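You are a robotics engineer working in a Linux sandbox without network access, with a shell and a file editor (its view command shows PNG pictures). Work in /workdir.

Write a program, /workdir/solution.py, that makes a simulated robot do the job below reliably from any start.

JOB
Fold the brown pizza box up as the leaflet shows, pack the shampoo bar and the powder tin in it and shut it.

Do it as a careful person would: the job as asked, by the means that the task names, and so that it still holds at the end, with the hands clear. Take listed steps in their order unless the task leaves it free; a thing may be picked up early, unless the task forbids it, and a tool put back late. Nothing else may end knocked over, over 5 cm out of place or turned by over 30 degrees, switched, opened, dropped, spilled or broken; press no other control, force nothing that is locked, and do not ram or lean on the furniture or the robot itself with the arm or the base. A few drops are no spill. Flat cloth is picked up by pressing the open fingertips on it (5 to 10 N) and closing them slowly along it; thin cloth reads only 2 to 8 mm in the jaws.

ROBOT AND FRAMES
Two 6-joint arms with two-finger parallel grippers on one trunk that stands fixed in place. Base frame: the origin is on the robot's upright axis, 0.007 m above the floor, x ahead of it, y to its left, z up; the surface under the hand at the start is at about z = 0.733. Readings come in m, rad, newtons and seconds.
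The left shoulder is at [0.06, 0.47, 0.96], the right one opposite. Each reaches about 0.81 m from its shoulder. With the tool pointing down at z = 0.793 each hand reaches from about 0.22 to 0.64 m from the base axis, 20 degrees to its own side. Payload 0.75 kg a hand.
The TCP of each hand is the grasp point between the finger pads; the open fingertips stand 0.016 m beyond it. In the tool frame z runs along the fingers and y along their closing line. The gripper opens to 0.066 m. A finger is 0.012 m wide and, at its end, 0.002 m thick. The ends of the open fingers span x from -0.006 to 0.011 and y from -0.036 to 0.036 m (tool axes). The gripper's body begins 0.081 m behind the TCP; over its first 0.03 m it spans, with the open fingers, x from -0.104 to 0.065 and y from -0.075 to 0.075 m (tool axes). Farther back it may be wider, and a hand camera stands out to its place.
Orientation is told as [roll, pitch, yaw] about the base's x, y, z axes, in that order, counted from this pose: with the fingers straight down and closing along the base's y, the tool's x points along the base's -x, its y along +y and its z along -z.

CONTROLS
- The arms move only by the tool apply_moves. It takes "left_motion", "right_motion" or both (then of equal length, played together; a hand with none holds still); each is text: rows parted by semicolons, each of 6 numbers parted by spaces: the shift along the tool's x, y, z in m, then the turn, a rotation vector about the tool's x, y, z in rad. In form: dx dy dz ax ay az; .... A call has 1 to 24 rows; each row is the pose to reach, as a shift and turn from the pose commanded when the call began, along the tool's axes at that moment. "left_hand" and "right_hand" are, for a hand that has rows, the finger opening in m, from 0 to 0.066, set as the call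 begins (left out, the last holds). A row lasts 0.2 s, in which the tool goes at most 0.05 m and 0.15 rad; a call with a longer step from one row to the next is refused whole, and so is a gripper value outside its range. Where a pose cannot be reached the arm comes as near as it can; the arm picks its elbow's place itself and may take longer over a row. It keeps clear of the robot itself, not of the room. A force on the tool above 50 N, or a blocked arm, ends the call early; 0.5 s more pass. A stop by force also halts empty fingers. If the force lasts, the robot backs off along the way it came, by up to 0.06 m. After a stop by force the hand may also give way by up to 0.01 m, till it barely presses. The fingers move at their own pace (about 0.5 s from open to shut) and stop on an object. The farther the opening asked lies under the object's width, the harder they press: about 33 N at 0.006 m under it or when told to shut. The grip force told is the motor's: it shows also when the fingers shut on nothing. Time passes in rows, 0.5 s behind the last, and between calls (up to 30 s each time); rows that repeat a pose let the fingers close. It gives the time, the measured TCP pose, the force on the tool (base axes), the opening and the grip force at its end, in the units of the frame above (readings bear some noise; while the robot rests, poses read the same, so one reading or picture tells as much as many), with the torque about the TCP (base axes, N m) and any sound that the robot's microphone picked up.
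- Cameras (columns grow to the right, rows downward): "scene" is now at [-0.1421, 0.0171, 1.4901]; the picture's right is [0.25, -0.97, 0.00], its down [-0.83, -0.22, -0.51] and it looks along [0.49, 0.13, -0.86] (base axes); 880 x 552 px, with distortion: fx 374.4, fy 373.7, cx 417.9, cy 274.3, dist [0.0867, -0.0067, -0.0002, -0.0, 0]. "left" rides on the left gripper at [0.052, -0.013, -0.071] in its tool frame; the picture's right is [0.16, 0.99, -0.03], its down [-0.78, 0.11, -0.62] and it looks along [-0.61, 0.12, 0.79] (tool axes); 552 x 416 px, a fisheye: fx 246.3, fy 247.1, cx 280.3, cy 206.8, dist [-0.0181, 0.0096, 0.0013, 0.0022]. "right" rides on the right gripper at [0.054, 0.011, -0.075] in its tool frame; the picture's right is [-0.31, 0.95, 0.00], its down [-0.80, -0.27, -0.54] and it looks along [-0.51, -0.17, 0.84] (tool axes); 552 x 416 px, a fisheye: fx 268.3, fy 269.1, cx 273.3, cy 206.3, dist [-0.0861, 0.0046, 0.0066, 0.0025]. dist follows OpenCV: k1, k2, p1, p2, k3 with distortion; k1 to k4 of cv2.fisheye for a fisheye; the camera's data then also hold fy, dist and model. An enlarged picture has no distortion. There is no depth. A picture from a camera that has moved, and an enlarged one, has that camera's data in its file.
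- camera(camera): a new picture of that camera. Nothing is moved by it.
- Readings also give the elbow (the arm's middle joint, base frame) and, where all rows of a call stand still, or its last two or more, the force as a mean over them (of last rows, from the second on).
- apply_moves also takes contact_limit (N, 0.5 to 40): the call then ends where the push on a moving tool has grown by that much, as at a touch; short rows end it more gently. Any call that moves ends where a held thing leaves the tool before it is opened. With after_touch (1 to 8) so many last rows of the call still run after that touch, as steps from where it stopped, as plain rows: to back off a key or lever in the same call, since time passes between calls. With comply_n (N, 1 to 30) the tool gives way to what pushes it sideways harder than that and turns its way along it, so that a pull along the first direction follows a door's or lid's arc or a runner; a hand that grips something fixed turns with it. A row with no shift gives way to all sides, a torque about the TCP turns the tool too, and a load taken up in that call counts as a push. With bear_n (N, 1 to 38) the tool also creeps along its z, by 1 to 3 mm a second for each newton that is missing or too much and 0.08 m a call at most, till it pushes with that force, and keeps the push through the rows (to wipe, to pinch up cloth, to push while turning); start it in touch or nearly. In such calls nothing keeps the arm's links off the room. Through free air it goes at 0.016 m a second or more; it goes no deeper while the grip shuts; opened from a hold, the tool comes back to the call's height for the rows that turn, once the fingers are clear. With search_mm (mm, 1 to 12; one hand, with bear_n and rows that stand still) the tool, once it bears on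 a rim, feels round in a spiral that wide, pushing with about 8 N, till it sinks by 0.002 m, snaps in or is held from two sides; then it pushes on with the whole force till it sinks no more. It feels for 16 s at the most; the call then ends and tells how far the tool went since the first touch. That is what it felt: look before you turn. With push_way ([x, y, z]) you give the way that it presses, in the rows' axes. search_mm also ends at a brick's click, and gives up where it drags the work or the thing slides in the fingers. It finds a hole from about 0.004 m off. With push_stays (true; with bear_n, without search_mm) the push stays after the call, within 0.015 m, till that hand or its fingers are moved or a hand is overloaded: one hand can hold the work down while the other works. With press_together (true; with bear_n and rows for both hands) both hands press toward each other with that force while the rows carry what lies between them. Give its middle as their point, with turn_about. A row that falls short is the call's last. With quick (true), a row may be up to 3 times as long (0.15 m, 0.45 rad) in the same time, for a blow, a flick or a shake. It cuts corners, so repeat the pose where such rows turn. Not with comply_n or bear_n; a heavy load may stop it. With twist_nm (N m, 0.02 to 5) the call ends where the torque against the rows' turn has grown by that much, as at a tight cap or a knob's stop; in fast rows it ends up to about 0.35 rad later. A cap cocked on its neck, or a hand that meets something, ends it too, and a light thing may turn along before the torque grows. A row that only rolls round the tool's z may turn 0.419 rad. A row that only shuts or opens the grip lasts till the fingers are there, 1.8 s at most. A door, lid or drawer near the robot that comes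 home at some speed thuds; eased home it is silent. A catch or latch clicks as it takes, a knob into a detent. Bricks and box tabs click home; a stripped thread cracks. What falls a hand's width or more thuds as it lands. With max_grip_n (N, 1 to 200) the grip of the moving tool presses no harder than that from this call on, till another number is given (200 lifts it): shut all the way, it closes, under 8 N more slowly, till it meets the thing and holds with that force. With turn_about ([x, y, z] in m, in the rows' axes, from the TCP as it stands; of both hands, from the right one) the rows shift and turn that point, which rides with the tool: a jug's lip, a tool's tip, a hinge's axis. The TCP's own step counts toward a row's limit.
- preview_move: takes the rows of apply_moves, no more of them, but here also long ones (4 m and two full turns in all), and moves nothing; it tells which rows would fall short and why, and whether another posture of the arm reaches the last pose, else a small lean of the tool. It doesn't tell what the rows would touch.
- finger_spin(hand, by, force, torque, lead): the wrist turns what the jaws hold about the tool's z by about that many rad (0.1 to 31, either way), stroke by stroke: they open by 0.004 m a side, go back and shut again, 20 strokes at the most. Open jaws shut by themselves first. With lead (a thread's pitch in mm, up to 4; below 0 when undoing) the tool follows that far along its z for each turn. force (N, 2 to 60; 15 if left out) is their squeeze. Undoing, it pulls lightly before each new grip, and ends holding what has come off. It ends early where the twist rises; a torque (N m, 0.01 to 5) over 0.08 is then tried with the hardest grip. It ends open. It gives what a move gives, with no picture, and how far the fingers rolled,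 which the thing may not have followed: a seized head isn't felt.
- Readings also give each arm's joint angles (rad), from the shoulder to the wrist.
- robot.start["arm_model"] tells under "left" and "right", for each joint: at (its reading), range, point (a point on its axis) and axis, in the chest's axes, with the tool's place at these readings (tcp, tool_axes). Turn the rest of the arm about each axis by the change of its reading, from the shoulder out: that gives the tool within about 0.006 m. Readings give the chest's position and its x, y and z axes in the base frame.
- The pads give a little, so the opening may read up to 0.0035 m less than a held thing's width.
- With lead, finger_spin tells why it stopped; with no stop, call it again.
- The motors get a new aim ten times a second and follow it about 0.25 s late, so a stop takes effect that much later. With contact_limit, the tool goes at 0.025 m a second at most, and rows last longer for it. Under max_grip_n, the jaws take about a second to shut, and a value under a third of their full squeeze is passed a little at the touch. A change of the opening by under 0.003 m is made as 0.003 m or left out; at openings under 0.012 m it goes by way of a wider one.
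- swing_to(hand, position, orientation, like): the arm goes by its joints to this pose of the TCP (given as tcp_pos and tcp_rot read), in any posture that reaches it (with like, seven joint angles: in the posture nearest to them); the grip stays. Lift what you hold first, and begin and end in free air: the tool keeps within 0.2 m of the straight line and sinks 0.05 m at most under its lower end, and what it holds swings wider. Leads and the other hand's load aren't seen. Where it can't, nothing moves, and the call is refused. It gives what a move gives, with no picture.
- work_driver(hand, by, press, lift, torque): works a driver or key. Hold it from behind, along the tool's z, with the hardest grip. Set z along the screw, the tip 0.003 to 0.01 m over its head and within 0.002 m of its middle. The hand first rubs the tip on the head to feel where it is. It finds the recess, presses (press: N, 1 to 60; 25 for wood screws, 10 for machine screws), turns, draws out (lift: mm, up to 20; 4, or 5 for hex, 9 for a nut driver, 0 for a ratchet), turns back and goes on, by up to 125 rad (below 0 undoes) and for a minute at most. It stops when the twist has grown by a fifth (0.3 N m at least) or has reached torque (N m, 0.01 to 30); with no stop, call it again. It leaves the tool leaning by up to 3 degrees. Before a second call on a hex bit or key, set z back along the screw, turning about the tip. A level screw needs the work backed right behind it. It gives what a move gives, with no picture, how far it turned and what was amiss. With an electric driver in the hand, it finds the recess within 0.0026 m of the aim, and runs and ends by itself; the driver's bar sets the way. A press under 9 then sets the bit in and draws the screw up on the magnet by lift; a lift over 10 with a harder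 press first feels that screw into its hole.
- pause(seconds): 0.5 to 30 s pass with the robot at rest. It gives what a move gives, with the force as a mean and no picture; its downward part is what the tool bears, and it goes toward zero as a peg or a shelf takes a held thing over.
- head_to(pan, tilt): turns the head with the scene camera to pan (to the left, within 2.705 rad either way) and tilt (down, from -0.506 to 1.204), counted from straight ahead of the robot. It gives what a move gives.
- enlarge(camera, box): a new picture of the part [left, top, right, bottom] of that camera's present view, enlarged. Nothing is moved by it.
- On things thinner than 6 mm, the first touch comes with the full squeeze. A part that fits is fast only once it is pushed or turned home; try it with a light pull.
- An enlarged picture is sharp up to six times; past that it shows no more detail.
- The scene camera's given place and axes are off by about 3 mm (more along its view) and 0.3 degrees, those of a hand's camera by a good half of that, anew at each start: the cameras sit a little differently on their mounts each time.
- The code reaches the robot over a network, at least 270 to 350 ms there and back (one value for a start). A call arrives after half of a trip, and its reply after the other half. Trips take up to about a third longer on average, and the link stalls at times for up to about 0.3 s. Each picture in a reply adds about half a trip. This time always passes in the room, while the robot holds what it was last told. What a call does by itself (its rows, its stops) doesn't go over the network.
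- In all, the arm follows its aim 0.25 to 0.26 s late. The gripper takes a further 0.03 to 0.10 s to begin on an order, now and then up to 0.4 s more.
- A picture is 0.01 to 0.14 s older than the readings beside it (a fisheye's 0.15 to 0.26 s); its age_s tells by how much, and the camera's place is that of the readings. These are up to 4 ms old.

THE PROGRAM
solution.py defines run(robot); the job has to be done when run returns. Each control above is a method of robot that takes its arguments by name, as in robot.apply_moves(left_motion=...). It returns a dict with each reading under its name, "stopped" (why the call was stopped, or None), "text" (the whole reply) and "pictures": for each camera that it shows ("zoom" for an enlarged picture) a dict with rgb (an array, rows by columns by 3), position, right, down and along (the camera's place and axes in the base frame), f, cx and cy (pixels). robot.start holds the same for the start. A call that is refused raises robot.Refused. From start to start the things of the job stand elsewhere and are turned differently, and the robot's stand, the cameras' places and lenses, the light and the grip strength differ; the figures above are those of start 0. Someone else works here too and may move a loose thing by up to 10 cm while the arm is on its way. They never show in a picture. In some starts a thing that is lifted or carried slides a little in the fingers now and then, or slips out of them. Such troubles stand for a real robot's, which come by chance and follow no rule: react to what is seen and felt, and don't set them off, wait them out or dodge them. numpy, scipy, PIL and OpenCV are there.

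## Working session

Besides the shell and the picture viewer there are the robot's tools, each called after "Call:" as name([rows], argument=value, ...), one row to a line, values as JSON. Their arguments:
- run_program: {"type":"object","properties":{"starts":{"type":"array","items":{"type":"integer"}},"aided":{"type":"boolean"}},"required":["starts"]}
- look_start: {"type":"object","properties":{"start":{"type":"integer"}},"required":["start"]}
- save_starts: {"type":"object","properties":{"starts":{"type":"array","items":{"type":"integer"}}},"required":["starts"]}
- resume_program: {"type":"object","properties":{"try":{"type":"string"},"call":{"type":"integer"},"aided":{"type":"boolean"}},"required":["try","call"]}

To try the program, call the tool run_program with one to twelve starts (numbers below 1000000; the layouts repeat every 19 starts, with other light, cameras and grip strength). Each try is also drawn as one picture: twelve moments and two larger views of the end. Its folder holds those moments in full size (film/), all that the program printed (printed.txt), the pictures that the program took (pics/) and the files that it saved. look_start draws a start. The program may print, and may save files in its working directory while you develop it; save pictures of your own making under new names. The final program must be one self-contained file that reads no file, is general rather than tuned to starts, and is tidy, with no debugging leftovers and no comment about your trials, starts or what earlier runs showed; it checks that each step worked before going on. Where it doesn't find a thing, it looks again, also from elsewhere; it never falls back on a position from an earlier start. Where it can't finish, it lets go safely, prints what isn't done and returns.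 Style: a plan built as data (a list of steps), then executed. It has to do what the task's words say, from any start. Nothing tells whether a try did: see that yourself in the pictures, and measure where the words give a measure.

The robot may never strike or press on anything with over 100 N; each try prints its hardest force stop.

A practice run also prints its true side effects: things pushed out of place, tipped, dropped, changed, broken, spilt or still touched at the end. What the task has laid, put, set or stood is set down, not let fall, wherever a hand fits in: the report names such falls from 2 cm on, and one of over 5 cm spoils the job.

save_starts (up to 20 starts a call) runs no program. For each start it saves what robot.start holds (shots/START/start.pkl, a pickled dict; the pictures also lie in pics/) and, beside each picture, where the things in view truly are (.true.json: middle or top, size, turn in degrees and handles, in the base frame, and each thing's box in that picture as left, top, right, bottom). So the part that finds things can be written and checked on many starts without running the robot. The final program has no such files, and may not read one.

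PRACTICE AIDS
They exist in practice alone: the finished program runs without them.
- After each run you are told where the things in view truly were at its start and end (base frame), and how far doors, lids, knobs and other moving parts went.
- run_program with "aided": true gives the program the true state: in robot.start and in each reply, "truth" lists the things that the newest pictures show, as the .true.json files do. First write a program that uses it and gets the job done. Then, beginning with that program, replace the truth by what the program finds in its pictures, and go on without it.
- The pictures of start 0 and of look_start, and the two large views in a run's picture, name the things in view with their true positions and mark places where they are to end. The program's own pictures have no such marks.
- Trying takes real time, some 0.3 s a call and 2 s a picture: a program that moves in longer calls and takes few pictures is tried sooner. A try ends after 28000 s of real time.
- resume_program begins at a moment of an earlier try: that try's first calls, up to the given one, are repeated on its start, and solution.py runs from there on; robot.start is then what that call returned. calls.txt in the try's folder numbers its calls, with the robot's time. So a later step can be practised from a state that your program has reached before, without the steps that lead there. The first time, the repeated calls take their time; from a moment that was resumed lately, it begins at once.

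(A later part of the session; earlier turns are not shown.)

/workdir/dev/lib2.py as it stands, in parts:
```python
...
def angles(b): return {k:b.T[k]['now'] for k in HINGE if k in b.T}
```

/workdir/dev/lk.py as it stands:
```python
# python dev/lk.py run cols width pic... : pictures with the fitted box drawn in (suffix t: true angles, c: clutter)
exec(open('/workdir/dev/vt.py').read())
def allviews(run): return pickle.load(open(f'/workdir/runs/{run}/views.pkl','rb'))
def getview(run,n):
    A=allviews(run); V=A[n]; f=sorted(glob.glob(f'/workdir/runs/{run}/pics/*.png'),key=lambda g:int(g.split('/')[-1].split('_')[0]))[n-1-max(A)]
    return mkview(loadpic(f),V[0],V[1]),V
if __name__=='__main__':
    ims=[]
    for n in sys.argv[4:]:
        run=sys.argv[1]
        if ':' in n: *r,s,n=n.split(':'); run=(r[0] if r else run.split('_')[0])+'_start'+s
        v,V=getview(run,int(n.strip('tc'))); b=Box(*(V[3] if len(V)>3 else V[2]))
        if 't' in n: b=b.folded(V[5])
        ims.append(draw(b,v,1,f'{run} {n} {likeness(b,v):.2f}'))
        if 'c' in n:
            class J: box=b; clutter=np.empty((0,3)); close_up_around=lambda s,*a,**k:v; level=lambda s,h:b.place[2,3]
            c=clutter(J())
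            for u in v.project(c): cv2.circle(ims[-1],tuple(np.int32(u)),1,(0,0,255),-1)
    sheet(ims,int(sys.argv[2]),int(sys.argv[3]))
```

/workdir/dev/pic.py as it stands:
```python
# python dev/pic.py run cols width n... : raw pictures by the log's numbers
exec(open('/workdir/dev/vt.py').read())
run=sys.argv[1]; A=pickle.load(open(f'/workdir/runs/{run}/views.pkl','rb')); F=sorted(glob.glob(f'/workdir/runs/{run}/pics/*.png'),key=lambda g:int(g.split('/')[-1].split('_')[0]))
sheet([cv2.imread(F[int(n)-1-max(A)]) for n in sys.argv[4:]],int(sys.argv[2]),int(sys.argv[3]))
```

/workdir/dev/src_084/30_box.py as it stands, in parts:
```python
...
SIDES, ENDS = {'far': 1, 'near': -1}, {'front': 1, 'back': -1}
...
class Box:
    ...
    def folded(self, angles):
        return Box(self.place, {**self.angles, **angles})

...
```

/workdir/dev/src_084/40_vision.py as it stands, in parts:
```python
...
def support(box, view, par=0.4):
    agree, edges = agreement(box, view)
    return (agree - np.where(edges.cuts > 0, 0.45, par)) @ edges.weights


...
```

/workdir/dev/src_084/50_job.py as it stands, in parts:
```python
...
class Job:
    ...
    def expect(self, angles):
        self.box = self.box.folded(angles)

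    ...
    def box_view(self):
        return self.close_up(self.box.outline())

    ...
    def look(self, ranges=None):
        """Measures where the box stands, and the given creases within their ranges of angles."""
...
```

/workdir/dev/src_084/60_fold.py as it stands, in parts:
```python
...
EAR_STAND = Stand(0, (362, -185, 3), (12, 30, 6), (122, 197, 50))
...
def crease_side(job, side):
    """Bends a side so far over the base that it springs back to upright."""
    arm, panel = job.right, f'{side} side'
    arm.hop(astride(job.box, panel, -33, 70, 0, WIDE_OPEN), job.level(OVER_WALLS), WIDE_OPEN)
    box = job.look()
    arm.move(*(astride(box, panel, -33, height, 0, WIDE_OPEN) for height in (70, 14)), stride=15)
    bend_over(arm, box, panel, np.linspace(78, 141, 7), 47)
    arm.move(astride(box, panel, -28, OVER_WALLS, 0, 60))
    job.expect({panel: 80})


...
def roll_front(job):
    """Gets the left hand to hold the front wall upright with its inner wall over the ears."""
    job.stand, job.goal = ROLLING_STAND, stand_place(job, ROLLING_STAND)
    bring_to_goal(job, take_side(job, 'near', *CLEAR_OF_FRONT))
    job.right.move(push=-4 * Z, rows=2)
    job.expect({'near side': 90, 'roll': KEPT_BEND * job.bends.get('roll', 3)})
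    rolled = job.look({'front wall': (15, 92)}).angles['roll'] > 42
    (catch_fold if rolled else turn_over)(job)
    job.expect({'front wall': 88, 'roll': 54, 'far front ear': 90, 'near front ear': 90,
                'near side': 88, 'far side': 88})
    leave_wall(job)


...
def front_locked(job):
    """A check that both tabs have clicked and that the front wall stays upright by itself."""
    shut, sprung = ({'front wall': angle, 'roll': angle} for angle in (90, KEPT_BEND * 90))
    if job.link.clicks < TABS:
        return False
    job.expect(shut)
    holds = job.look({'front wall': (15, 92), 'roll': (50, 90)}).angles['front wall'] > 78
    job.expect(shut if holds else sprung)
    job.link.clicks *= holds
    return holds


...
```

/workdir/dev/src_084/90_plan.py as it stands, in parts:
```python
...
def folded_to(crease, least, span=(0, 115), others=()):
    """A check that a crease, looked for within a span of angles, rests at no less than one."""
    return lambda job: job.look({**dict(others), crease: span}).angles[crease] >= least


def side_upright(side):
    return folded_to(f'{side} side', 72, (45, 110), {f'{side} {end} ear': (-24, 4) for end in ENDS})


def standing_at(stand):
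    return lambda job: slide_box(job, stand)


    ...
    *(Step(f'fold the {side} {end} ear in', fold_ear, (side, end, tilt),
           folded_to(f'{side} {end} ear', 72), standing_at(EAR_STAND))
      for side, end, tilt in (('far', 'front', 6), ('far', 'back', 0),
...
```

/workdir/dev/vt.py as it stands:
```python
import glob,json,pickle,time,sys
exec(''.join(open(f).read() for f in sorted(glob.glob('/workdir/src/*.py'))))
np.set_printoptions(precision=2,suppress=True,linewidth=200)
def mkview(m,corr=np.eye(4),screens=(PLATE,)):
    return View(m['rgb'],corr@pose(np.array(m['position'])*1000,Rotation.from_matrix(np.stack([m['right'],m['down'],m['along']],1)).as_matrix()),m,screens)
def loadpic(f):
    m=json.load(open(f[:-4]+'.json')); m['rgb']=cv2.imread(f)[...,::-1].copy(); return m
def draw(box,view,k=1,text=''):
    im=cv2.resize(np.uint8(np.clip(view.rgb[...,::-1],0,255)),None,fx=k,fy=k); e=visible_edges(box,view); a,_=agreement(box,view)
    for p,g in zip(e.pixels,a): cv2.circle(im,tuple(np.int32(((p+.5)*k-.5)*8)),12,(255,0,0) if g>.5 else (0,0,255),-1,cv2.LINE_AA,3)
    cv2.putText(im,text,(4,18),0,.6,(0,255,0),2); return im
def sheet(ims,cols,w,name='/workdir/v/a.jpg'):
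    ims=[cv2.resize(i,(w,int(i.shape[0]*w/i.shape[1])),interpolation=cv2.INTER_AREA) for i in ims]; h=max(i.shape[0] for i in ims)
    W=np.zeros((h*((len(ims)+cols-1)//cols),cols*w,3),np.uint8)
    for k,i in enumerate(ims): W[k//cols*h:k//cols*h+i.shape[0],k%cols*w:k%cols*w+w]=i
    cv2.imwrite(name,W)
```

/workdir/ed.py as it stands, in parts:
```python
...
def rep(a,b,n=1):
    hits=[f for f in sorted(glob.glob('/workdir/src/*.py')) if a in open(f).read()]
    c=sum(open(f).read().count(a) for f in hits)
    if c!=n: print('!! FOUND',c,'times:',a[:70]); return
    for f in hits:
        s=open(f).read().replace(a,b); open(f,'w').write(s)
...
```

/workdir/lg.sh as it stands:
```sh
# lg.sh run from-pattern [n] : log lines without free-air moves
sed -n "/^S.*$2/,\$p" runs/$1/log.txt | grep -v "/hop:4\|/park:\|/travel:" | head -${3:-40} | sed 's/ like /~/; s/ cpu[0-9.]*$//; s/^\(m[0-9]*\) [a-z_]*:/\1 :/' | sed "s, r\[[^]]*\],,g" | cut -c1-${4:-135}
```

```bash
cd /workdir && cat > /tmp/e6.py <<'EOF'
import sys; sys.path.insert(0,'/workdir')
from ed import *
rep('''    holds = job.look({'front wall': (15, 92), 'roll': (50, 90)}).angles['front wall'] > 78
''','''    seen, view = job.look({'front wall': (15, 92), 'roll': (50, 90)}), job.box_view()
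    holds = seen.angles['front wall'] > 73 or support(seen.folded(shut), view) > support(seen, view)
''')
rep('''    job.expect({'front wall': 88, 'roll': 54, 'far front ear': 90, 'near front ear': 90,
                'near side': 88, 'far side': 88})''','''    job.expect({'front wall': 88, 'roll': 54, 'far front ear': 90, 'near front ear': 90,
                'near side': 90, 'far side': 89})''')
rep('''{f'{side} {end} ear': (-24, 4) for end in ENDS})
''','''{f'{side} {end} ear': (-45, 4) for end in ENDS})


def ear_in(side, end):
    return folded_to(f'{side} {end} ear', 72, (-45, 115), {f'{side} side': (66, 96)})
''')
rep('''           folded_to(f'{side} {end} ear', 72), standing_at(EAR_STAND))''','''           ear_in(side, end), standing_at(EAR_STAND))''')
rep('np.linspace(78, 141, 7), 47)','np.linspace(78, 138 + 3 * SIDES[side], 7), 47)')
EOF
python /tmp/e6.py; cat src/70_pack.py; sed -n '1,/^def find_tin/p' src/45_goods_vision.py; sh lg.sh 084_start8 "pack the bar" 40 | grep -v "clear_view" | cut -c1-110 | tail -22
```

```text
# -------------------------------------------------------------------------------------- packing
# A grasp is the hand's pose in a good's axes; a slot is a good's x and y in the box's axes.

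Kind = namedtuple('Kind', 'finder turns slots')
GOODS = {
    'bar': Kind(find_bar, (0, 180), list(itertools.product((-25, 25), (12, -6, -24)))),
    'tin': Kind(find_tin, range(0, 360, 15), list(itertools.product((-33, 33), (22, 5, -15, -34))))}
ROOM_INSIDE = ((-72, -73), (72, 62))
CARRYING = 70


def rim(thing, height):
    """Points round a thing at some height; one as wide as it is long is round."""
    ring = np.stack([cos(np.arange(0, 360, 3)), sin(np.arange(0, 360, 3))], axis=1)
    if thing.size[0] > thing.size[1]:
        ring /= np.abs(ring).max(axis=1, keepdims=True)
    return carry(thing.place, np.insert(ring * thing.size / 2, 2, height, axis=1))


def find_goods(job):
    """Looks for both goods all over the bench, then closely where each seems to be."""
    job.goods = {}
    for y in (150, -150):
        middle, reach = np.array([440, y, job.level(0)]), np.array([250, 330])
        view = job.close_up_around(middle, reach)
        for name, kind in GOODS.items():
            rough = None if name in job.goods else kind.finder(view, middle, reach)
            if rough is not None:
                close = kind.finder(job.close_up(rim(rough, 0)), rough.place[:3, 3], (70, 70))
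                job.goods.update({} if close is None else {name: close})
        if len(job.goods) == len(GOODS):
            return


def obstacles(job, name):
    """Points on top of what may be in the hand's way: box, tray, goods, clutter and robot."""
    middle, reach = job.goods[name].place[:3, 3], np.array([195, 195])
    view = job.close_up_around(middle, reach)
    points = outlines(job.box, view, middle, reach, TRAY_RIM, 1.5)
    tray = find_tray(points, middle)
    beyond = (np.abs(carry(inverse(tray.place), points)[:, :2]) > tray.size / 2 + 20).any(axis=1)
    plate = PLATE[1][1, 0] * (1, 0, 1) + np.mgrid[-75:16:30, -200:201:20, 15:16].reshape(3, -1).T
    return np.vstack([job.box.outline(), rim(tray, TRAY_RIM), plate + middle * Y,
                      *(points[beyond][::12] + height * Z for height in (35, 70)),
                      *(rim(good, GOODS_TOP) for other, good in job.goods.items() if other != name)])


def free_slots(job, name):
    others = [rim(good, 0) for other, good in job.goods.items() if other != name]
    return [slot for slot in GOODS[name].slots if all(
        np.linalg.norm(points - carry(job.box.place, (*slot, 0)), axis=1).min() > 28
        for points in others)]


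def plan_carry(job, name):
    """The hand, and its poses at the good and in the box, that leave most room all the way."""
    good, turns, points = job.goods[name], GOODS[name].turns, obstacles(job, name)
    slots = [job.box.at((*slot, 0), turn(90 * Z)) for slot in free_slots(job, name)]
    tilts = [swung((0, 2.8 * angle, 0), angle * X) for angle in (-11, 11)]
    low, high = hand_blocks(min(good.size[1] + 10, WIDE_OPEN))

    def ease(arm, place):
        """1 where joints and hand have all the room they need, 0 where either has none."""
        room = min(1, arm.leeway(place) / 0.2)
        if room < 0:
            return -np.inf
        local = carry(inverse(place), points)[:, None]
        return min(room, np.maximum(low - local, local - high).max(axis=2).min() / 5)

    def failures(place):
        return sum(np.abs(difference(place, tried)).max() < 8 for tried in job.picks)

    def best(arm, places):
        rated = [(ease(arm, place) - 3 * abs(place[2, 1]) - failures(place) / 2, place)
                 for place in places]
        return sorted(rated, key=lambda entry: -entry[0])[:12]

    plans = []
    for arm, lean, height in itertools.product(job.arms, (0, 14, -14, 25, -25, 35, -35), (9, 16)):
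        grasps = [pose(height * Z, leaning(angle, lean)) for angle in turns]
        picks = best(arm, [good.place @ grasp @ tilt
                           for grasp in grasps for tilt in (np.eye(4), *tilts)])
        puts = best(arm, [slot @ grasp for grasp in grasps for slot in slots if picks[0][0] > -5])
        for (at_pick, pick), (at_put, put) in itertools.product(picks, puts):
            effort = (abs(turn_of(put @ inverse(pick))[2]) + 3 * abs(lean)) / 900 + height / 12
            plans.append((min(at_pick, at_put) - effort, arm, pick, put))
    for merit, arm, pick, put in sorted(plans, key=lambda plan: -plan[0]):
        ends = [job.lifted(place, CARRYING) for place in (pick, put)]
        if merit > -5 and min(map(arm.leeway, subdivided([ends], 30, 5)[0])) > 0.03:
            job.picks.append(pick)
            return arm, inverse(good.place) @ pick, inverse(job.box.place) @ put
    raise Trouble(f'neither hand can carry the {name} to the box')


def set_down(job, arm, place):
    arm.move(job.lifted(place, CARRYING), stride=15)
    arm.move(shifted(place, 8 * Z), place, stride=12, rows=3)
    arm.move(push=-2 * Z, rows=2)
    arm.move(grip=arm.opening + 9, push=NO_PUSH, rows=3)
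    arm.move(job.lifted(arm.aim), stride=15)


def pack(job, name):
    """Takes a good from wherever it lies and sets it down in the box."""
    clear_view(job)
    job.look()
    find_goods(job)
    if name not in job.goods:
        job.turn_head()
        raise Trouble(f'the {name} is not in sight')
    arm, grasp, put = plan_carry(job, name)
    good = job.goods[name]
    arm.hop(job.lifted(good.place @ grasp, CARRYING), job.level(230), good.size[1] + 14)
    seen = GOODS[name].finder(job.hand_view(arm), good.place[:3, 3], (70, 70))
    if seen is None or np.linalg.norm(seen.place[:3, 3] - good.place[:3, 3]) > 15:
        raise Trouble(f'the {name} is no longer where it was')
    pick = min((seen.place @ swung((0, 0, 0), angle * Z) @ grasp for angle in (0, 180)),
               key=lambda place: np.linalg.norm(difference(arm.aim, place)[3:]))
    arm.move(job.lifted(pick, CARRYING), shifted(pick, 20 * Z), pick, stride=12)
    arm.move(grip=0, squeeze=15, rows=6)
    if abs(arm.opening - seen.size[1]) > 14:
        raise Trouble(f'the {name} is not between the fingers')
    width, home = arm.opening, pick
    try:
        arm.move(job.lifted(pick, CARRYING), job.lifted(job.box.place @ put, CARRYING), stride=20)
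        put = job.look().place @ put
        home = put if arm.leeway(put) > 0 else pick
    finally:
        if arm.opening > width - 12:
            set_down(job, arm, home)


def packed(name):
    """A check that a good lies in the box, clear of the lid's way and leaving room for the next."""
    def check(job):
        clear_view(job)
        job.look()
        find_goods(job)
        if name not in job.goods:
            return False
        outline = carry(inverse(job.box.place), rim(job.goods[name], 0))[:, :2]
        return (np.clip(outline, *ROOM_INSIDE) == outline).all() and bool(free_slots(job, 'tin'))
    return check


# ---------------------------------------------------------------------------- seeing the goods
# The finders search a map of the bench that reaches so far (x, y) around a point on the table.

Thing = namedtuple('Thing', 'place size')
GOODS_TOP, TRAY_RIM = 24, 12
TRAY_SIZES = ((174, 212), (100, 124))


def map_of(view, middle, reach, height, grain=1):
    """The logarithm of the colours on a level above the table."""
    return np.log(view.from_above(middle + height * Z, reach, grain).rgb + 15)


def find_bar(view, middle, reach):
    """The bar lies where both its top and its bottom fall within the green silhouette."""
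    silhouettes = []
    for height in (GOODS_TOP, 6):
        red, green, blue = cv2.split(blurred(map_of(view, middle, reach, height), 1))
        tint = green - np.maximum(red, blue)
        plain, strongest = np.percentile(tint, 75), blurred(tint, 3)
        cells = np.argwhere(tint > max(0.1, (plain + strongest.max()) / 2))
        peak = np.unravel_index(strongest.argmax(), tint.shape)
        cells = cells[np.linalg.norm(cells - peak, axis=1) < 105]
        if len(cells) < 300:
            return None
        silhouettes.append(cv2.convexHull(np.float32(cells - reach)))
    area, footprint = cv2.intersectConvexConvex(*silhouettes)
    if area < 2000:
        return None
    centre, (length, width), angle = cv2.minAreaRect(footprint)
    if length < width:
        length, width, angle = width, length, angle + 90
    if 56 < length < 88 and 36 < width < 61:
        return Thing(pose(middle + (*centre, 0), turn(angle * Z)), np.array([length, width]) + 3)
    return None


def find_tin(view, middle, reach):
L640 pic128 err[ 0.9  4.  -0.7] ~0.88
m646 :19/settle:4 r [-105.1 -449.1 277.5] e[0.7 2.2 -1.4] w34.2 F[-5 0 -3]
m647 :19/settle:4 l [-67.2 546.7 275 ] e[-0.8 -1.3 -3.9] w55.0 F[-2 2 -4]
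L648 pic133 err[ 1.   5.1 -0.8] ~0.91
L652 pic137 err[ 0.9  5.1 -0.8] ~0.91
m658 :19/settle:4 r [-107 -453.2 278.1] e[-1.8 -0.7 -0.8] w34.2 F[-4 0 -3]
m659 :19/settle:4 l [-66.8 547.3 279.9] e[0.6 0.4 1 ] w55.0 F[-4 0 -3]
L660 pic142 err[ 1.   0.5 -0.8] ~0.90
L664 pic146 err[ 1.   0.5 -0.8] ~0.90
m670 :19/settle:4 r [-105.7 -448.1 277.8] e[-0.1 -0.4 -1.1] w34.2 F[-4 0 -3]
m671 :19/settle:4 l [-65 551 275.7] e[1.6 -0.5 -3.2] w55.0 F[-5 0 -4]
L672 pic151 err[ 0.9  3.9 -0.7] ~0.88
L676 pic155 err[ 0.9  3.9 -0.7] ~0.88
m682 :19/settle:4 r [-104.3 -450.9 281.2] e[1.5 0.2 2.3] w34.2 F[-4 -1 -3]
m683 :19/settle:4 l [-66.5 549.4 279.5] e[-0.1 1.3 0.6] w55.0 F[-5 1 -4]
L684 pic160 err[ 1.   5.1 -0.8] ~0.91
L688 pic164 err[ 1.   5.2 -0.8] ~0.91
m694 :19/settle:4 r [-105 -451.1 278 ] e[0.4 1.4 -0.9] w34.2 F[-4 0 -3]
m695 :19/settle:4 l [-68.6 546.2 279.8] e[-1.3 -0.5 0.9] w55.0 F[-4 2 -4]
m696 :25/_run_code:23 r [-105.9 -452.9 279.7] e[-0.5 -0.4 0.8] w34.2 F[-4 -1 -3]
m697 :25/_run_code:23 l [-67.6 547 278.2] e[-0.3 0.2 -0.7] w55.0 F[-4 0 -4]
S697 t1371 end | [387. -47. 743.] -177.0 top=94 fs=90 ns=90 ffe=90 nfe=90 fbe=85 nbe=85 fw=89 roll=90 bw=33 fw
```

```bash
cd /workdir && ls && wc -l src/*.py && cat src/45_goods_vision.py
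```

```text
dev
dry.sh
ed.py
geo.py
lg.sh
mk.py
mk.sh
mont.py
pics
rect.py
runs
shots
show.sh
sm.sh
solution.py
src
start0
tab.py
v
  123 src/10_geometry.py
  282 src/20_robot.py
  121 src/30_box.py
  203 src/40_vision.py
   90 src/45_goods_vision.py
  202 src/50_job.py
  676 src/60_fold.py
  145 src/70_pack.py
  127 src/90_plan.py
 1969 total
# ---------------------------------------------------------------------------- seeing the goods
# The finders search a map of the bench that reaches so far (x, y) around a point on the table.

Thing = namedtuple('Thing', 'place size')
GOODS_TOP, TRAY_RIM = 24, 12
TRAY_SIZES = ((174, 212), (100, 124))


def map_of(view, middle, reach, height, grain=1):
    """The logarithm of the colours on a level above the table."""
    return np.log(view.from_above(middle + height * Z, reach, grain).rgb + 15)


def find_bar(view, middle, reach):
    """The bar lies where both its top and its bottom fall within the green silhouette."""
    silhouettes = []
    for height in (GOODS_TOP, 6):
        red, green, blue = cv2.split(blurred(map_of(view, middle, reach, height), 1))
        tint = green - np.maximum(red, blue)
        plain, strongest = np.percentile(tint, 75), blurred(tint, 3)
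        cells = np.argwhere(tint > max(0.1, (plain + strongest.max()) / 2))
        peak = np.unravel_index(strongest.argmax(), tint.shape)
        cells = cells[np.linalg.norm(cells - peak, axis=1) < 105]
        if len(cells) < 300:
            return None
        silhouettes.append(cv2.convexHull(np.float32(cells - reach)))
    area, footprint = cv2.intersectConvexConvex(*silhouettes)
    if area < 2000:
        return None
    centre, (length, width), angle = cv2.minAreaRect(footprint)
    if length < width:
        length, width, angle = width, length, angle + 90
    if 56 < length < 88 and 36 < width < 61:
        return Thing(pose(middle + (*centre, 0), turn(angle * Z)), np.array([length, width]) + 3)
    return None


def find_tin(view, middle, reach):
    """The tin is the most perfect circle of about its size."""
    along_x, along_y = np.gradient(blurred(map_of(view, middle, reach, GOODS_TOP).mean(axis=2), 0.7))
    slope = along_x + 1j * along_y
    trend = slope ** 2 / (np.abs(slope) ** 2 + 0.012 ** 2)
    spokes = np.add.outer(np.arange(-32, 33), 1j * np.arange(-32, 33))
    trials = []
    for radius in np.arange(19, 31):
        ring = np.clip(1.3 - np.abs(np.abs(spokes) - radius), 0, 1)
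        stencil = ring * np.exp(-2j * np.angle(spokes)) / ring.sum()
        _, roundness, _, (y, x) = cv2.minMaxLoc(fftconvolve(trend, stencil, mode='same').real)
        trials.append((roundness, x - reach[0], y - reach[1], 0))
    roundness, *offset = max(trials)
    return Thing(pose(middle + offset), np.array([59, 59])) if roundness > 0.62 else None


def veiled(box, view, points, level):
    """Which points of a level plane show behind the box or right beside it."""
    card = cKDTree(view.onto_level(box.outline(), level))
    return (card.query(points)[0] < 14) | np.isfinite(box.first_hit(view.eye, points))


def outlines(box, view, middle, reach, height, grain):
    """Points of all long, sharp edges but the box's and the robot's, as if at one height."""
    light = map_of(view, middle, reach, height, grain).mean(axis=2)
    sharp = np.abs(blurred(light, 0.8) - blurred(light, 1.8)) > 0.02
    cells = np.argwhere(sharp)
    points = middle + np.insert(cells * grain - reach, 2, height, axis=1)
    foreign = ~veiled(box, view, points, middle[2] + height) & view.shows(points - 14 * X)
    sharp[tuple(cells.T)] = foreign
    _, labels, stats, _ = cv2.connectedComponentsWithStats(
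        cv2.morphologyEx(np.uint8(sharp), cv2.MORPH_CLOSE, np.ones((3, 3))))
    return points[foreign & (stats[labels[tuple(cells.T)], cv2.CC_STAT_AREA] > 120)]


def find_tray(points, middle):
    """The rectangle of a tray's size around a place that takes in most of the outline points."""
    trials, marks = [], np.arange(-180, 181, 2)
    gaps = marks - marks[:, None]
    for angle in range(0, 180, 2):
        local = (points - middle) @ turn(angle * Z)
        pairs = []
        for axis, (least, most) in enumerate(TRAY_SIZES):
            across = local[np.abs(local[:, 1 - axis]) < 60, axis]
            counts = np.sqrt(np.sum(np.abs(across - marks[:, None]) < 3, axis=1))
            fits = (least <= gaps) & (gaps <= most) & (marks > 20) & (marks[:, None] < -20)
            _, count, _, ends = cv2.minMaxLoc((counts + counts[:, None]) * fits)
            pairs.append((count, marks[list(ends)].mean(), np.ptp(marks[list(ends)])))
        counts, centre, size = np.transpose(pairs)
        trials.append((counts.sum(), Thing(pose(middle, turn(angle * Z)) @ pose((*centre, 0)), size)))
    return max(trials, key=lambda trial: trial[0])[1]
```

```bash
cd /workdir && cat src/70_pack.py && cat src/90_plan.py
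```

```text
# -------------------------------------------------------------------------------------- packing
# A grasp is the hand's pose in a good's axes; a slot is a good's x and y in the box's axes.

Kind = namedtuple('Kind', 'finder turns slots')
GOODS = {
    'bar': Kind(find_bar, (0, 180), list(itertools.product((-25, 25), (12, -6, -24)))),
    'tin': Kind(find_tin, range(0, 360, 15), list(itertools.product((-33, 33), (22, 5, -15, -34))))}
ROOM_INSIDE = ((-72, -73), (72, 62))
CARRYING = 70


def rim(thing, height):
    """Points round a thing at some height; one as wide as it is long is round."""
    ring = np.stack([cos(np.arange(0, 360, 3)), sin(np.arange(0, 360, 3))], axis=1)
    if thing.size[0] > thing.size[1]:
        ring /= np.abs(ring).max(axis=1, keepdims=True)
    return carry(thing.place, np.insert(ring * thing.size / 2, 2, height, axis=1))


def find_goods(job):
    """Looks for both goods all over the bench, then closely where each seems to be."""
    job.goods = {}
    for y in (150, -150):
        middle, reach = np.array([440, y, job.level(0)]), np.array([250, 330])
        view = job.close_up_around(middle, reach)
        for name, kind in GOODS.items():
            rough = None if name in job.goods else kind.finder(view, middle, reach)
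            if rough is not None:
                close = kind.finder(job.close_up(rim(rough, 0)), rough.place[:3, 3], (70, 70))
                job.goods.update({} if close is None else {name: close})
        if len(job.goods) == len(GOODS):
            return


def obstacles(job, name):
    """Points on top of what may be in the hand's way: box, tray, goods, clutter and robot."""
    middle, reach = job.goods[name].place[:3, 3], np.array([195, 195])
    view = job.close_up_around(middle, reach)
    points = outlines(job.box, view, middle, reach, TRAY_RIM, 1.5)
    tray = find_tray(points, middle)
    beyond = (np.abs(carry(inverse(tray.place), points)[:, :2]) > tray.size / 2 + 20).any(axis=1)
    plate = PLATE[1][1, 0] * (1, 0, 1) + np.mgrid[-75:16:30, -200:201:20, 15:16].reshape(3, -1).T
    return np.vstack([job.box.outline(), rim(tray, TRAY_RIM), plate + middle * Y,
                      *(points[beyond][::12] + height * Z for height in (35, 70)),
                      *(rim(good, GOODS_TOP) for other, good in job.goods.items() if other != name)])


def free_slots(job, name):
    others = [rim(good, 0) for other, good in job.goods.items() if other != name]
    return [slot for slot in GOODS[name].slots if all(
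        np.linalg.norm(points - carry(job.box.place, (*slot, 0)), axis=1).min() > 28
        for points in others)]


def plan_carry(job, name):
    """The hand, and its poses at the good and in the box, that leave most room all the way."""
    good, turns, points = job.goods[name], GOODS[name].turns, obstacles(job, name)
    slots = [job.box.at((*slot, 0), turn(90 * Z)) for slot in free_slots(job, name)]
    tilts = [swung((0, 2.8 * angle, 0), angle * X) for angle in (-11, 11)]
    low, high = hand_blocks(min(good.size[1] + 10, WIDE_OPEN))

    def ease(arm, place):
        """1 where joints and hand have all the room they need, 0 where either has none."""
        room = min(1, arm.leeway(place) / 0.2)
        if room < 0:
            return -np.inf
        local = carry(inverse(place), points)[:, None]
        return min(room, np.maximum(low - local, local - high).max(axis=2).min() / 5)

    def failures(place):
        return sum(np.abs(difference(place, tried)).max() < 8 for tried in job.picks)

    def best(arm, places):
        rated = [(ease(arm, place) - 3 * abs(place[2, 1]) - failures(place) / 2, place)
                 for place in places]
        return sorted(rated, key=lambda entry: -entry[0])[:12]

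    plans = []
    for arm, lean, height in itertools.product(job.arms, (0, 14, -14, 25, -25, 35, -35), (9, 16)):
        grasps = [pose(height * Z, leaning(angle, lean)) for angle in turns]
        picks = best(arm, [good.place @ grasp @ tilt
                           for grasp in grasps for tilt in (np.eye(4), *tilts)])
        puts = best(arm, [slot @ grasp for grasp in grasps for slot in slots if picks[0][0] > -5])
        for (at_pick, pick), (at_put, put) in itertools.product(picks, puts):
            effort = (abs(turn_of(put @ inverse(pick))[2]) + 3 * abs(lean)) / 900 + height / 12
            plans.append((min(at_pick, at_put) - effort, arm, pick, put))
    for merit, arm, pick, put in sorted(plans, key=lambda plan: -plan[0]):
        ends = [job.lifted(place, CARRYING) for place in (pick, put)]
        if merit > -5 and min(map(arm.leeway, subdivided([ends], 30, 5)[0])) > 0.03:
            job.picks.append(pick)
            return arm, inverse(good.place) @ pick, inverse(job.box.place) @ put
    raise Trouble(f'neither hand can carry the {name} to the box')


def set_down(job, arm, place):
    arm.move(job.lifted(place, CARRYING), stride=15)
    arm.move(shifted(place, 8 * Z), place, stride=12, rows=3)
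    arm.move(push=-2 * Z, rows=2)
    arm.move(grip=arm.opening + 9, push=NO_PUSH, rows=3)
    arm.move(job.lifted(arm.aim), stride=15)


def pack(job, name):
    """Takes a good from wherever it lies and sets it down in the box."""
    clear_view(job)
    job.look()
    find_goods(job)
    if name not in job.goods:
        job.turn_head()
        raise Trouble(f'the {name} is not in sight')
    arm, grasp, put = plan_carry(job, name)
    good = job.goods[name]
    arm.hop(job.lifted(good.place @ grasp, CARRYING), job.level(230), good.size[1] + 14)
    seen = GOODS[name].finder(job.hand_view(arm), good.place[:3, 3], (70, 70))
    if seen is None or np.linalg.norm(seen.place[:3, 3] - good.place[:3, 3]) > 15:
        raise Trouble(f'the {name} is no longer where it was')
    pick = min((seen.place @ swung((0, 0, 0), angle * Z) @ grasp for angle in (0, 180)),
               key=lambda place: np.linalg.norm(difference(arm.aim, place)[3:]))
    arm.move(job.lifted(pick, CARRYING), shifted(pick, 20 * Z), pick, stride=12)
    arm.move(grip=0, squeeze=15, rows=6)
    if abs(arm.opening - seen.size[1]) > 14:
        raise Trouble(f'the {name} is not between the fingers')
    width, home = arm.opening, pick
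    try:
        arm.move(job.lifted(pick, CARRYING), job.lifted(job.box.place @ put, CARRYING), stride=20)
        put = job.look().place @ put
        home = put if arm.leeway(put) > 0 else pick
    finally:
        if arm.opening > width - 12:
            set_down(job, arm, home)


def packed(name):
    """A check that a good lies in the box, clear of the lid's way and leaving room for the next."""
    def check(job):
        clear_view(job)
        job.look()
        find_goods(job)
        if name not in job.goods:
            return False
        outline = carry(inverse(job.box.place), rim(job.goods[name], 0))[:, :2]
        return (np.clip(outline, *ROOM_INSIDE) == outline).all() and bool(free_slots(job, 'tin'))
    return check


# ------------------------------------------------------------------------------------- the plan
# A step is tried until its check passes. If it never does, work goes back to the step named in
# `setback`, and from there on whatever no longer passes its check is done again.

Step = namedtuple('Step', 'name action arguments check prepare tries setback',
                  defaults=[None, 4, None])
MOST_SETBACKS = 4


def blank_found(job):
    return job.box is not None


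def calibrated(job):
    return job.calibrated


def folded_to(crease, least, span=(0, 115), others=()):
    """A check that a crease, looked for within a span of angles, rests at no less than one."""
    return lambda job: job.look({**dict(others), crease: span}).angles[crease] >= least


def side_upright(side):
    return folded_to(f'{side} side', 72, (45, 110), {f'{side} {end} ear': (-45, 4) for end in ENDS})


def ear_in(side, end):
    return folded_to(f'{side} {end} ear', 72, (-45, 115), {f'{side} side': (66, 96)})


def standing_at(stand):
    return lambda job: slide_box(job, stand)


PLAN = [
    Step('find the flat box', find_blank, (), blank_found),
    Step('calibrate on it', calibrate, (), calibrated),
    Step('raise the far side', raise_side, ('far',), folded_to('far side', 52), tow_blank),
    Step('crease the far side', crease_side, ('far',), side_upright('far'),
         standing_at(SIDE_STAND)),
    Step('raise the near side', raise_side, ('near',), folded_to('near side', 52),
         standing_at(SIDE_STAND)),
    Step('crease the near side', crease_side, ('near',), side_upright('near'),
         standing_at(SIDE_STAND)),
    *(Step(f'fold the {side} {end} ear in', fold_ear, (side, end, tilt),
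           ear_in(side, end), standing_at(EAR_STAND))
      for side, end, tilt in (('far', 'front', 6), ('far', 'back', 0),
                              ('near', 'front', -18), ('near', 'back', 0))),
    Step('raise the front wall', raise_front, (), folded_to('front wall', 28, (0, 100)),
         standing_at(EAR_STAND)),
    Step('roll and lock the front wall', lock_front, (), front_locked, roll_front),
    Step('raise the back wall', raise_back_wall, (), folded_to('back wall', 22, (0, 70))),
    Step('fold the near wing', fold_lid_panel, ('near wing', (-104, -228), -5, (90, 90), 108),
         folded_to('near wing', 40), standing_at(WING_STAND)),
    Step('fold the far wing', fold_lid_panel, ('far wing', (104, -228), 5, (65, 65), 108),
         folded_to('far wing', 40), standing_at(PACKING_STAND)),
    *(Step(f'crease the {side} wing', crease_wing, (side,), folded_to(f'{side} wing', 85),
           standing_at(PACKING_STAND)) for side in SIDES),
    Step('raise the back wall anew', raise_back_wall, (), folded_to('back wall', 22, (0, 70)),
         clear_view),
    Step('fold the flap', fold_lid_panel, ('flap', (0, -286), 0, (None, 20), 119),
         folded_to('flap', 45), standing_at(PACKING_STAND)),
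    Step('see that the front wall holds', clear_view, (), front_locked,
         standing_at(PACKING_STAND), tries=1, setback='roll and lock the front wall'),
    *(Step(f'pack the {name}', pack, (name,), packed(name), tries=6) for name in GOODS),
    Step('crease the lid', crease_lid, (), folded_to('lid', 23, (0, 70)),
         standing_at(PACKING_STAND)),
    Step('shut the lid', press_lid, (), stays_shut, tuck_flap, tries=3),
]


def let_go(job):
    """Opens both hands and draws them back from whatever they touch, as far as they will go."""
    def ease_off(arm):
        spread = (WIDE_OPEN - arm.opening) / 2 * abs(arm.aim[2, 1])
        arm.move(shifted(arm.aim, (3 + spread) * Z), push=NO_PUSH, rows=3)

    def open_wide(arm):
        arm.move(grip=WIDE_OPEN, rows=3)

    def draw_back(arm):
        arm.travel(shifted(arm.aim @ pose(-50 * Z), 25 * Z))

    def rise(arm):
        arm.travel(job.lifted(arm.aim, 200))

    for arm in (job.right, job.left):
        low = job.box is not None and arm.aim[2, 3] < job.level(250)
        for stage in [ease_off, open_wide, draw_back, rise] * int(low) + [Arm.unwind, Arm.settle]:
            with contextlib.suppress(Trouble):
                stage(arm)


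def perform(job, step, begun):
    """Does a step until its check passes. One that was begun before may be done already."""
    for _ in range(step.tries):
        before = job.box
        try:
            if begun and step.check(job):
                return True
            if step.prepare:
                step.prepare(job)
            step.action(job, *step.arguments)
            if step.check(job):
                return True
            print(f'Trying to {step.name}: the check did not pass.')
        except Trouble as trouble:
            print(f'Trying to {step.name}: {trouble}.')
            let_go(job)
            job.box, begun = before and job.box.folded(before.angles), True
    return False


def run(robot):
    job, names = Job(robot), [step.name for step in PLAN]
    index = furthest = setbacks = 0
    while index < len(PLAN):
        step, furthest = PLAN[index], max(index, furthest)
        if perform(job, step, begun=index < furthest):
            index += 1
        elif step.setback and setbacks < MOST_SETBACKS:
            index, setbacks = names.index(step.setback), setbacks + 1
        else:
            let_go(job)
            print('Not done:', '; '.join(names[index:]) + '.')
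            return
    print('The box is folded, packed and shut.')
```

```bash
cd /workdir && python dev/pic.py 084_start8 3 460 129 130 131 132 133 134 && sh lg.sh 084_start8 "pack the bar" 30 170; cat dev/redo.py; cat dev/gt.py
```

```text
S616 t1263 pack the bar | [387. -44. 743.] -177.0 top=94 fs=90 ns=90 ffe=90 nfe=90 fbe=85 nbe=85 fw=89 roll=90 bw=33 fwi=94 nwi=94 flap=59
L617 pic117 err[ 0.7  4.1 -0.2] ~0.90
m623 :10/hop:5 l [23.4 155.3 71.6] e[3.6 -0.9 1.6] w57.0 F[-8 5 1]
m625 :16 l [23.1 157 12.8] e[1.2 -0.3 -1 ] w57.0 F[-8 4 4]
m626 :17 l [24 156.4 12.2] e[2.1 -0.9 -1.6] w47.0 F[-8 5 1]
m627 :22 l [-26 -4.4 66.9] e[-1 1.6 -3.1] w47.0 F[-5 7 2]
L628 pic123 err[ 0.9  3.3 -0.3] ~0.91
m629 :27/set_down:1 l [-25.1 -4 66.9] e[-0.1 2 -3.1] w47.0 F[-5 8 1]
m630 :27/set_down:2 l [-23 -7.3 14.6] e[2 -1.3 5.6] w47.0 F[-4 6 8] box[389 -48 743 -177]
m631 :27/set_down:3 l [-23.7 -6.3 10.2] e[1.3 -0.3 1.2] w46.3 F[0 1 7]
m632 :27/set_down:4 l [-24.3 -6 7.8] e[0.7 0 -1.2] w55.0 F[-2 3 -1] box[387 -47 743 -177]
m633 :27/set_down:5 l [-24.3 -4.3 76.1] e[0.7 1.7 -3.9] w55.0 F[0 0 -4]
m634 :1/clear_view:4 l [-25.6 -2.5 223.6] e[-0.6 3.5 -6.4] w55.0 F[1 1 -4]
m635 :1/clear_view:5 l [-62.9 544.1 272.9] e[-0.8 -2.2 -6 ] w55.0 F[-4 -2 -3]
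L636 pic124 err[ 1.   3.9 -0.7] ~0.88
L640 pic128 err[ 0.9  4.  -0.7] ~0.88
m646 :19/settle:4 r [-105.1 -449.1 277.5] e[0.7 2.2 -1.4] w34.2 F[-5 0 -3]
m647 :19/settle:4 l [-67.2 546.7 275 ] e[-0.8 -1.3 -3.9] w55.0 F[-2 2 -4]
L648 pic133 err[ 1.   5.1 -0.8] ~0.91
L652 pic137 err[ 0.9  5.1 -0.8] ~0.91
m658 :19/settle:4 r [-107 -453.2 278.1] e[-1.8 -0.7 -0.8] w34.2 F[-4 0 -3]
m659 :19/settle:4 l [-66.8 547.3 279.9] e[0.6 0.4 1 ] w55.0 F[-4 0 -3]
L660 pic142 err[ 1.   0.5 -0.8] ~0.90
L664 pic146 err[ 1.   0.5 -0.8] ~0.90
m670 :19/settle:4 r [-105.7 -448.1 277.8] e[-0.1 -0.4 -1.1] w34.2 F[-4 0 -3]
m671 :19/settle:4 l [-65 551 275.7] e[1.6 -0.5 -3.2] w55.0 F[-5 0 -4]
L672 pic151 err[ 0.9  3.9 -0.7] ~0.88
L676 pic155 err[ 0.9  3.9 -0.7] ~0.88
m682 :19/settle:4 r [-104.3 -450.9 281.2] e[1.5 0.2 2.3] w34.2 F[-4 -1 -3]
m683 :19/settle:4 l [-66.5 549.4 279.5] e[-0.1 1.3 0.6] w55.0 F[-5 1 -4]
# library: redo saved looks offline
__name__='x'; exec(open('/workdir/dev/lk.py').read())
def relook(v,box,ranges):
    class J: calibrated=True; box_view=lambda s:v; seek=lambda s,t:None
    j=J(); j.box=box
    try: return Job.look(j,ranges)
    except Trouble: return box.folded({k:999 for k in ranges})
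def looks(runs,test):
    for r in runs:
        for d in sorted(glob.glob(f'/workdir/runs/{r}_start*')):
            run=d.split('/')[-1]
            for n,V in allviews(run).items():
                if len(V)>3 and test(V[4] or {},V): yield run,n,getview(run,n)[0],V
exec(open('/workdir/dev/vt.py').read())
def truth(s):
    T=json.load(open(f'/workdir/shots/{s}/pics/000_scene.true.json')); T=T if isinstance(T,list) else T['things']; return {t['name']:t for t in T}
def test(v,D,mid,reach,tag):
    o=tag
    for n,f in(('shampoo bar',find_bar),('powder tin',find_tin)):
        g=f(v,mid,reach); t=D[n]
        o+=' | -' if g is None else f" | {np.round(g.place[:2,3]-np.array(t['centre'][:2])*1000).astype(int)}"+(f" {(heading(g.place[:,0])-t['yaw']+90)%180-90:.0f} {np.round(g.size-np.array(t['size'][:2])*1000).astype(int)}" if f is find_bar else '')
    o+=f' q{find_tin.q:.2f}'
    if 'goods tray' in D:
        t=D['goods tray']; m=np.r_[np.array(D['powder tin']['centre'][:2])*1000,mid[2]]; g=find_tray(outlines(v,m,(180,180),12,1.5),m)
        o+=f" | {np.round(g.place[:2,3]-np.array(t['centre'][:2])*1000).astype(int)} {(heading(g.place[:,0])-t['yaw'])%180-90:.0f} {np.round(g.size-np.array(t['size'][1::-1])*1000).astype(int)}"
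    print(' '.join(o.split()))
if __name__=='__main__':
  for s in range(19,38):
    D=truth(s); test(mkview(loadpic(f'/workdir/shots/{s}/pics/000_scene.png')),D,np.array([440,100,D['powder tin']['foot_top_z'][0]*1000-4]),(220,330),str(s))
  for s,f in((4,'044_start4/pics/070_zoom.png'),(1,'044_start1/pics/072_zoom.png')):
    D=truth(s); t=time.time(); test(mkview(loadpic('/workdir/runs/'+f)),D,np.r_[np.array(D['powder tin']['centre'][:2])*1000,D['powder tin']['foot_top_z'][0]*1000-4],(150,150),f); print(time.time()-t)
```

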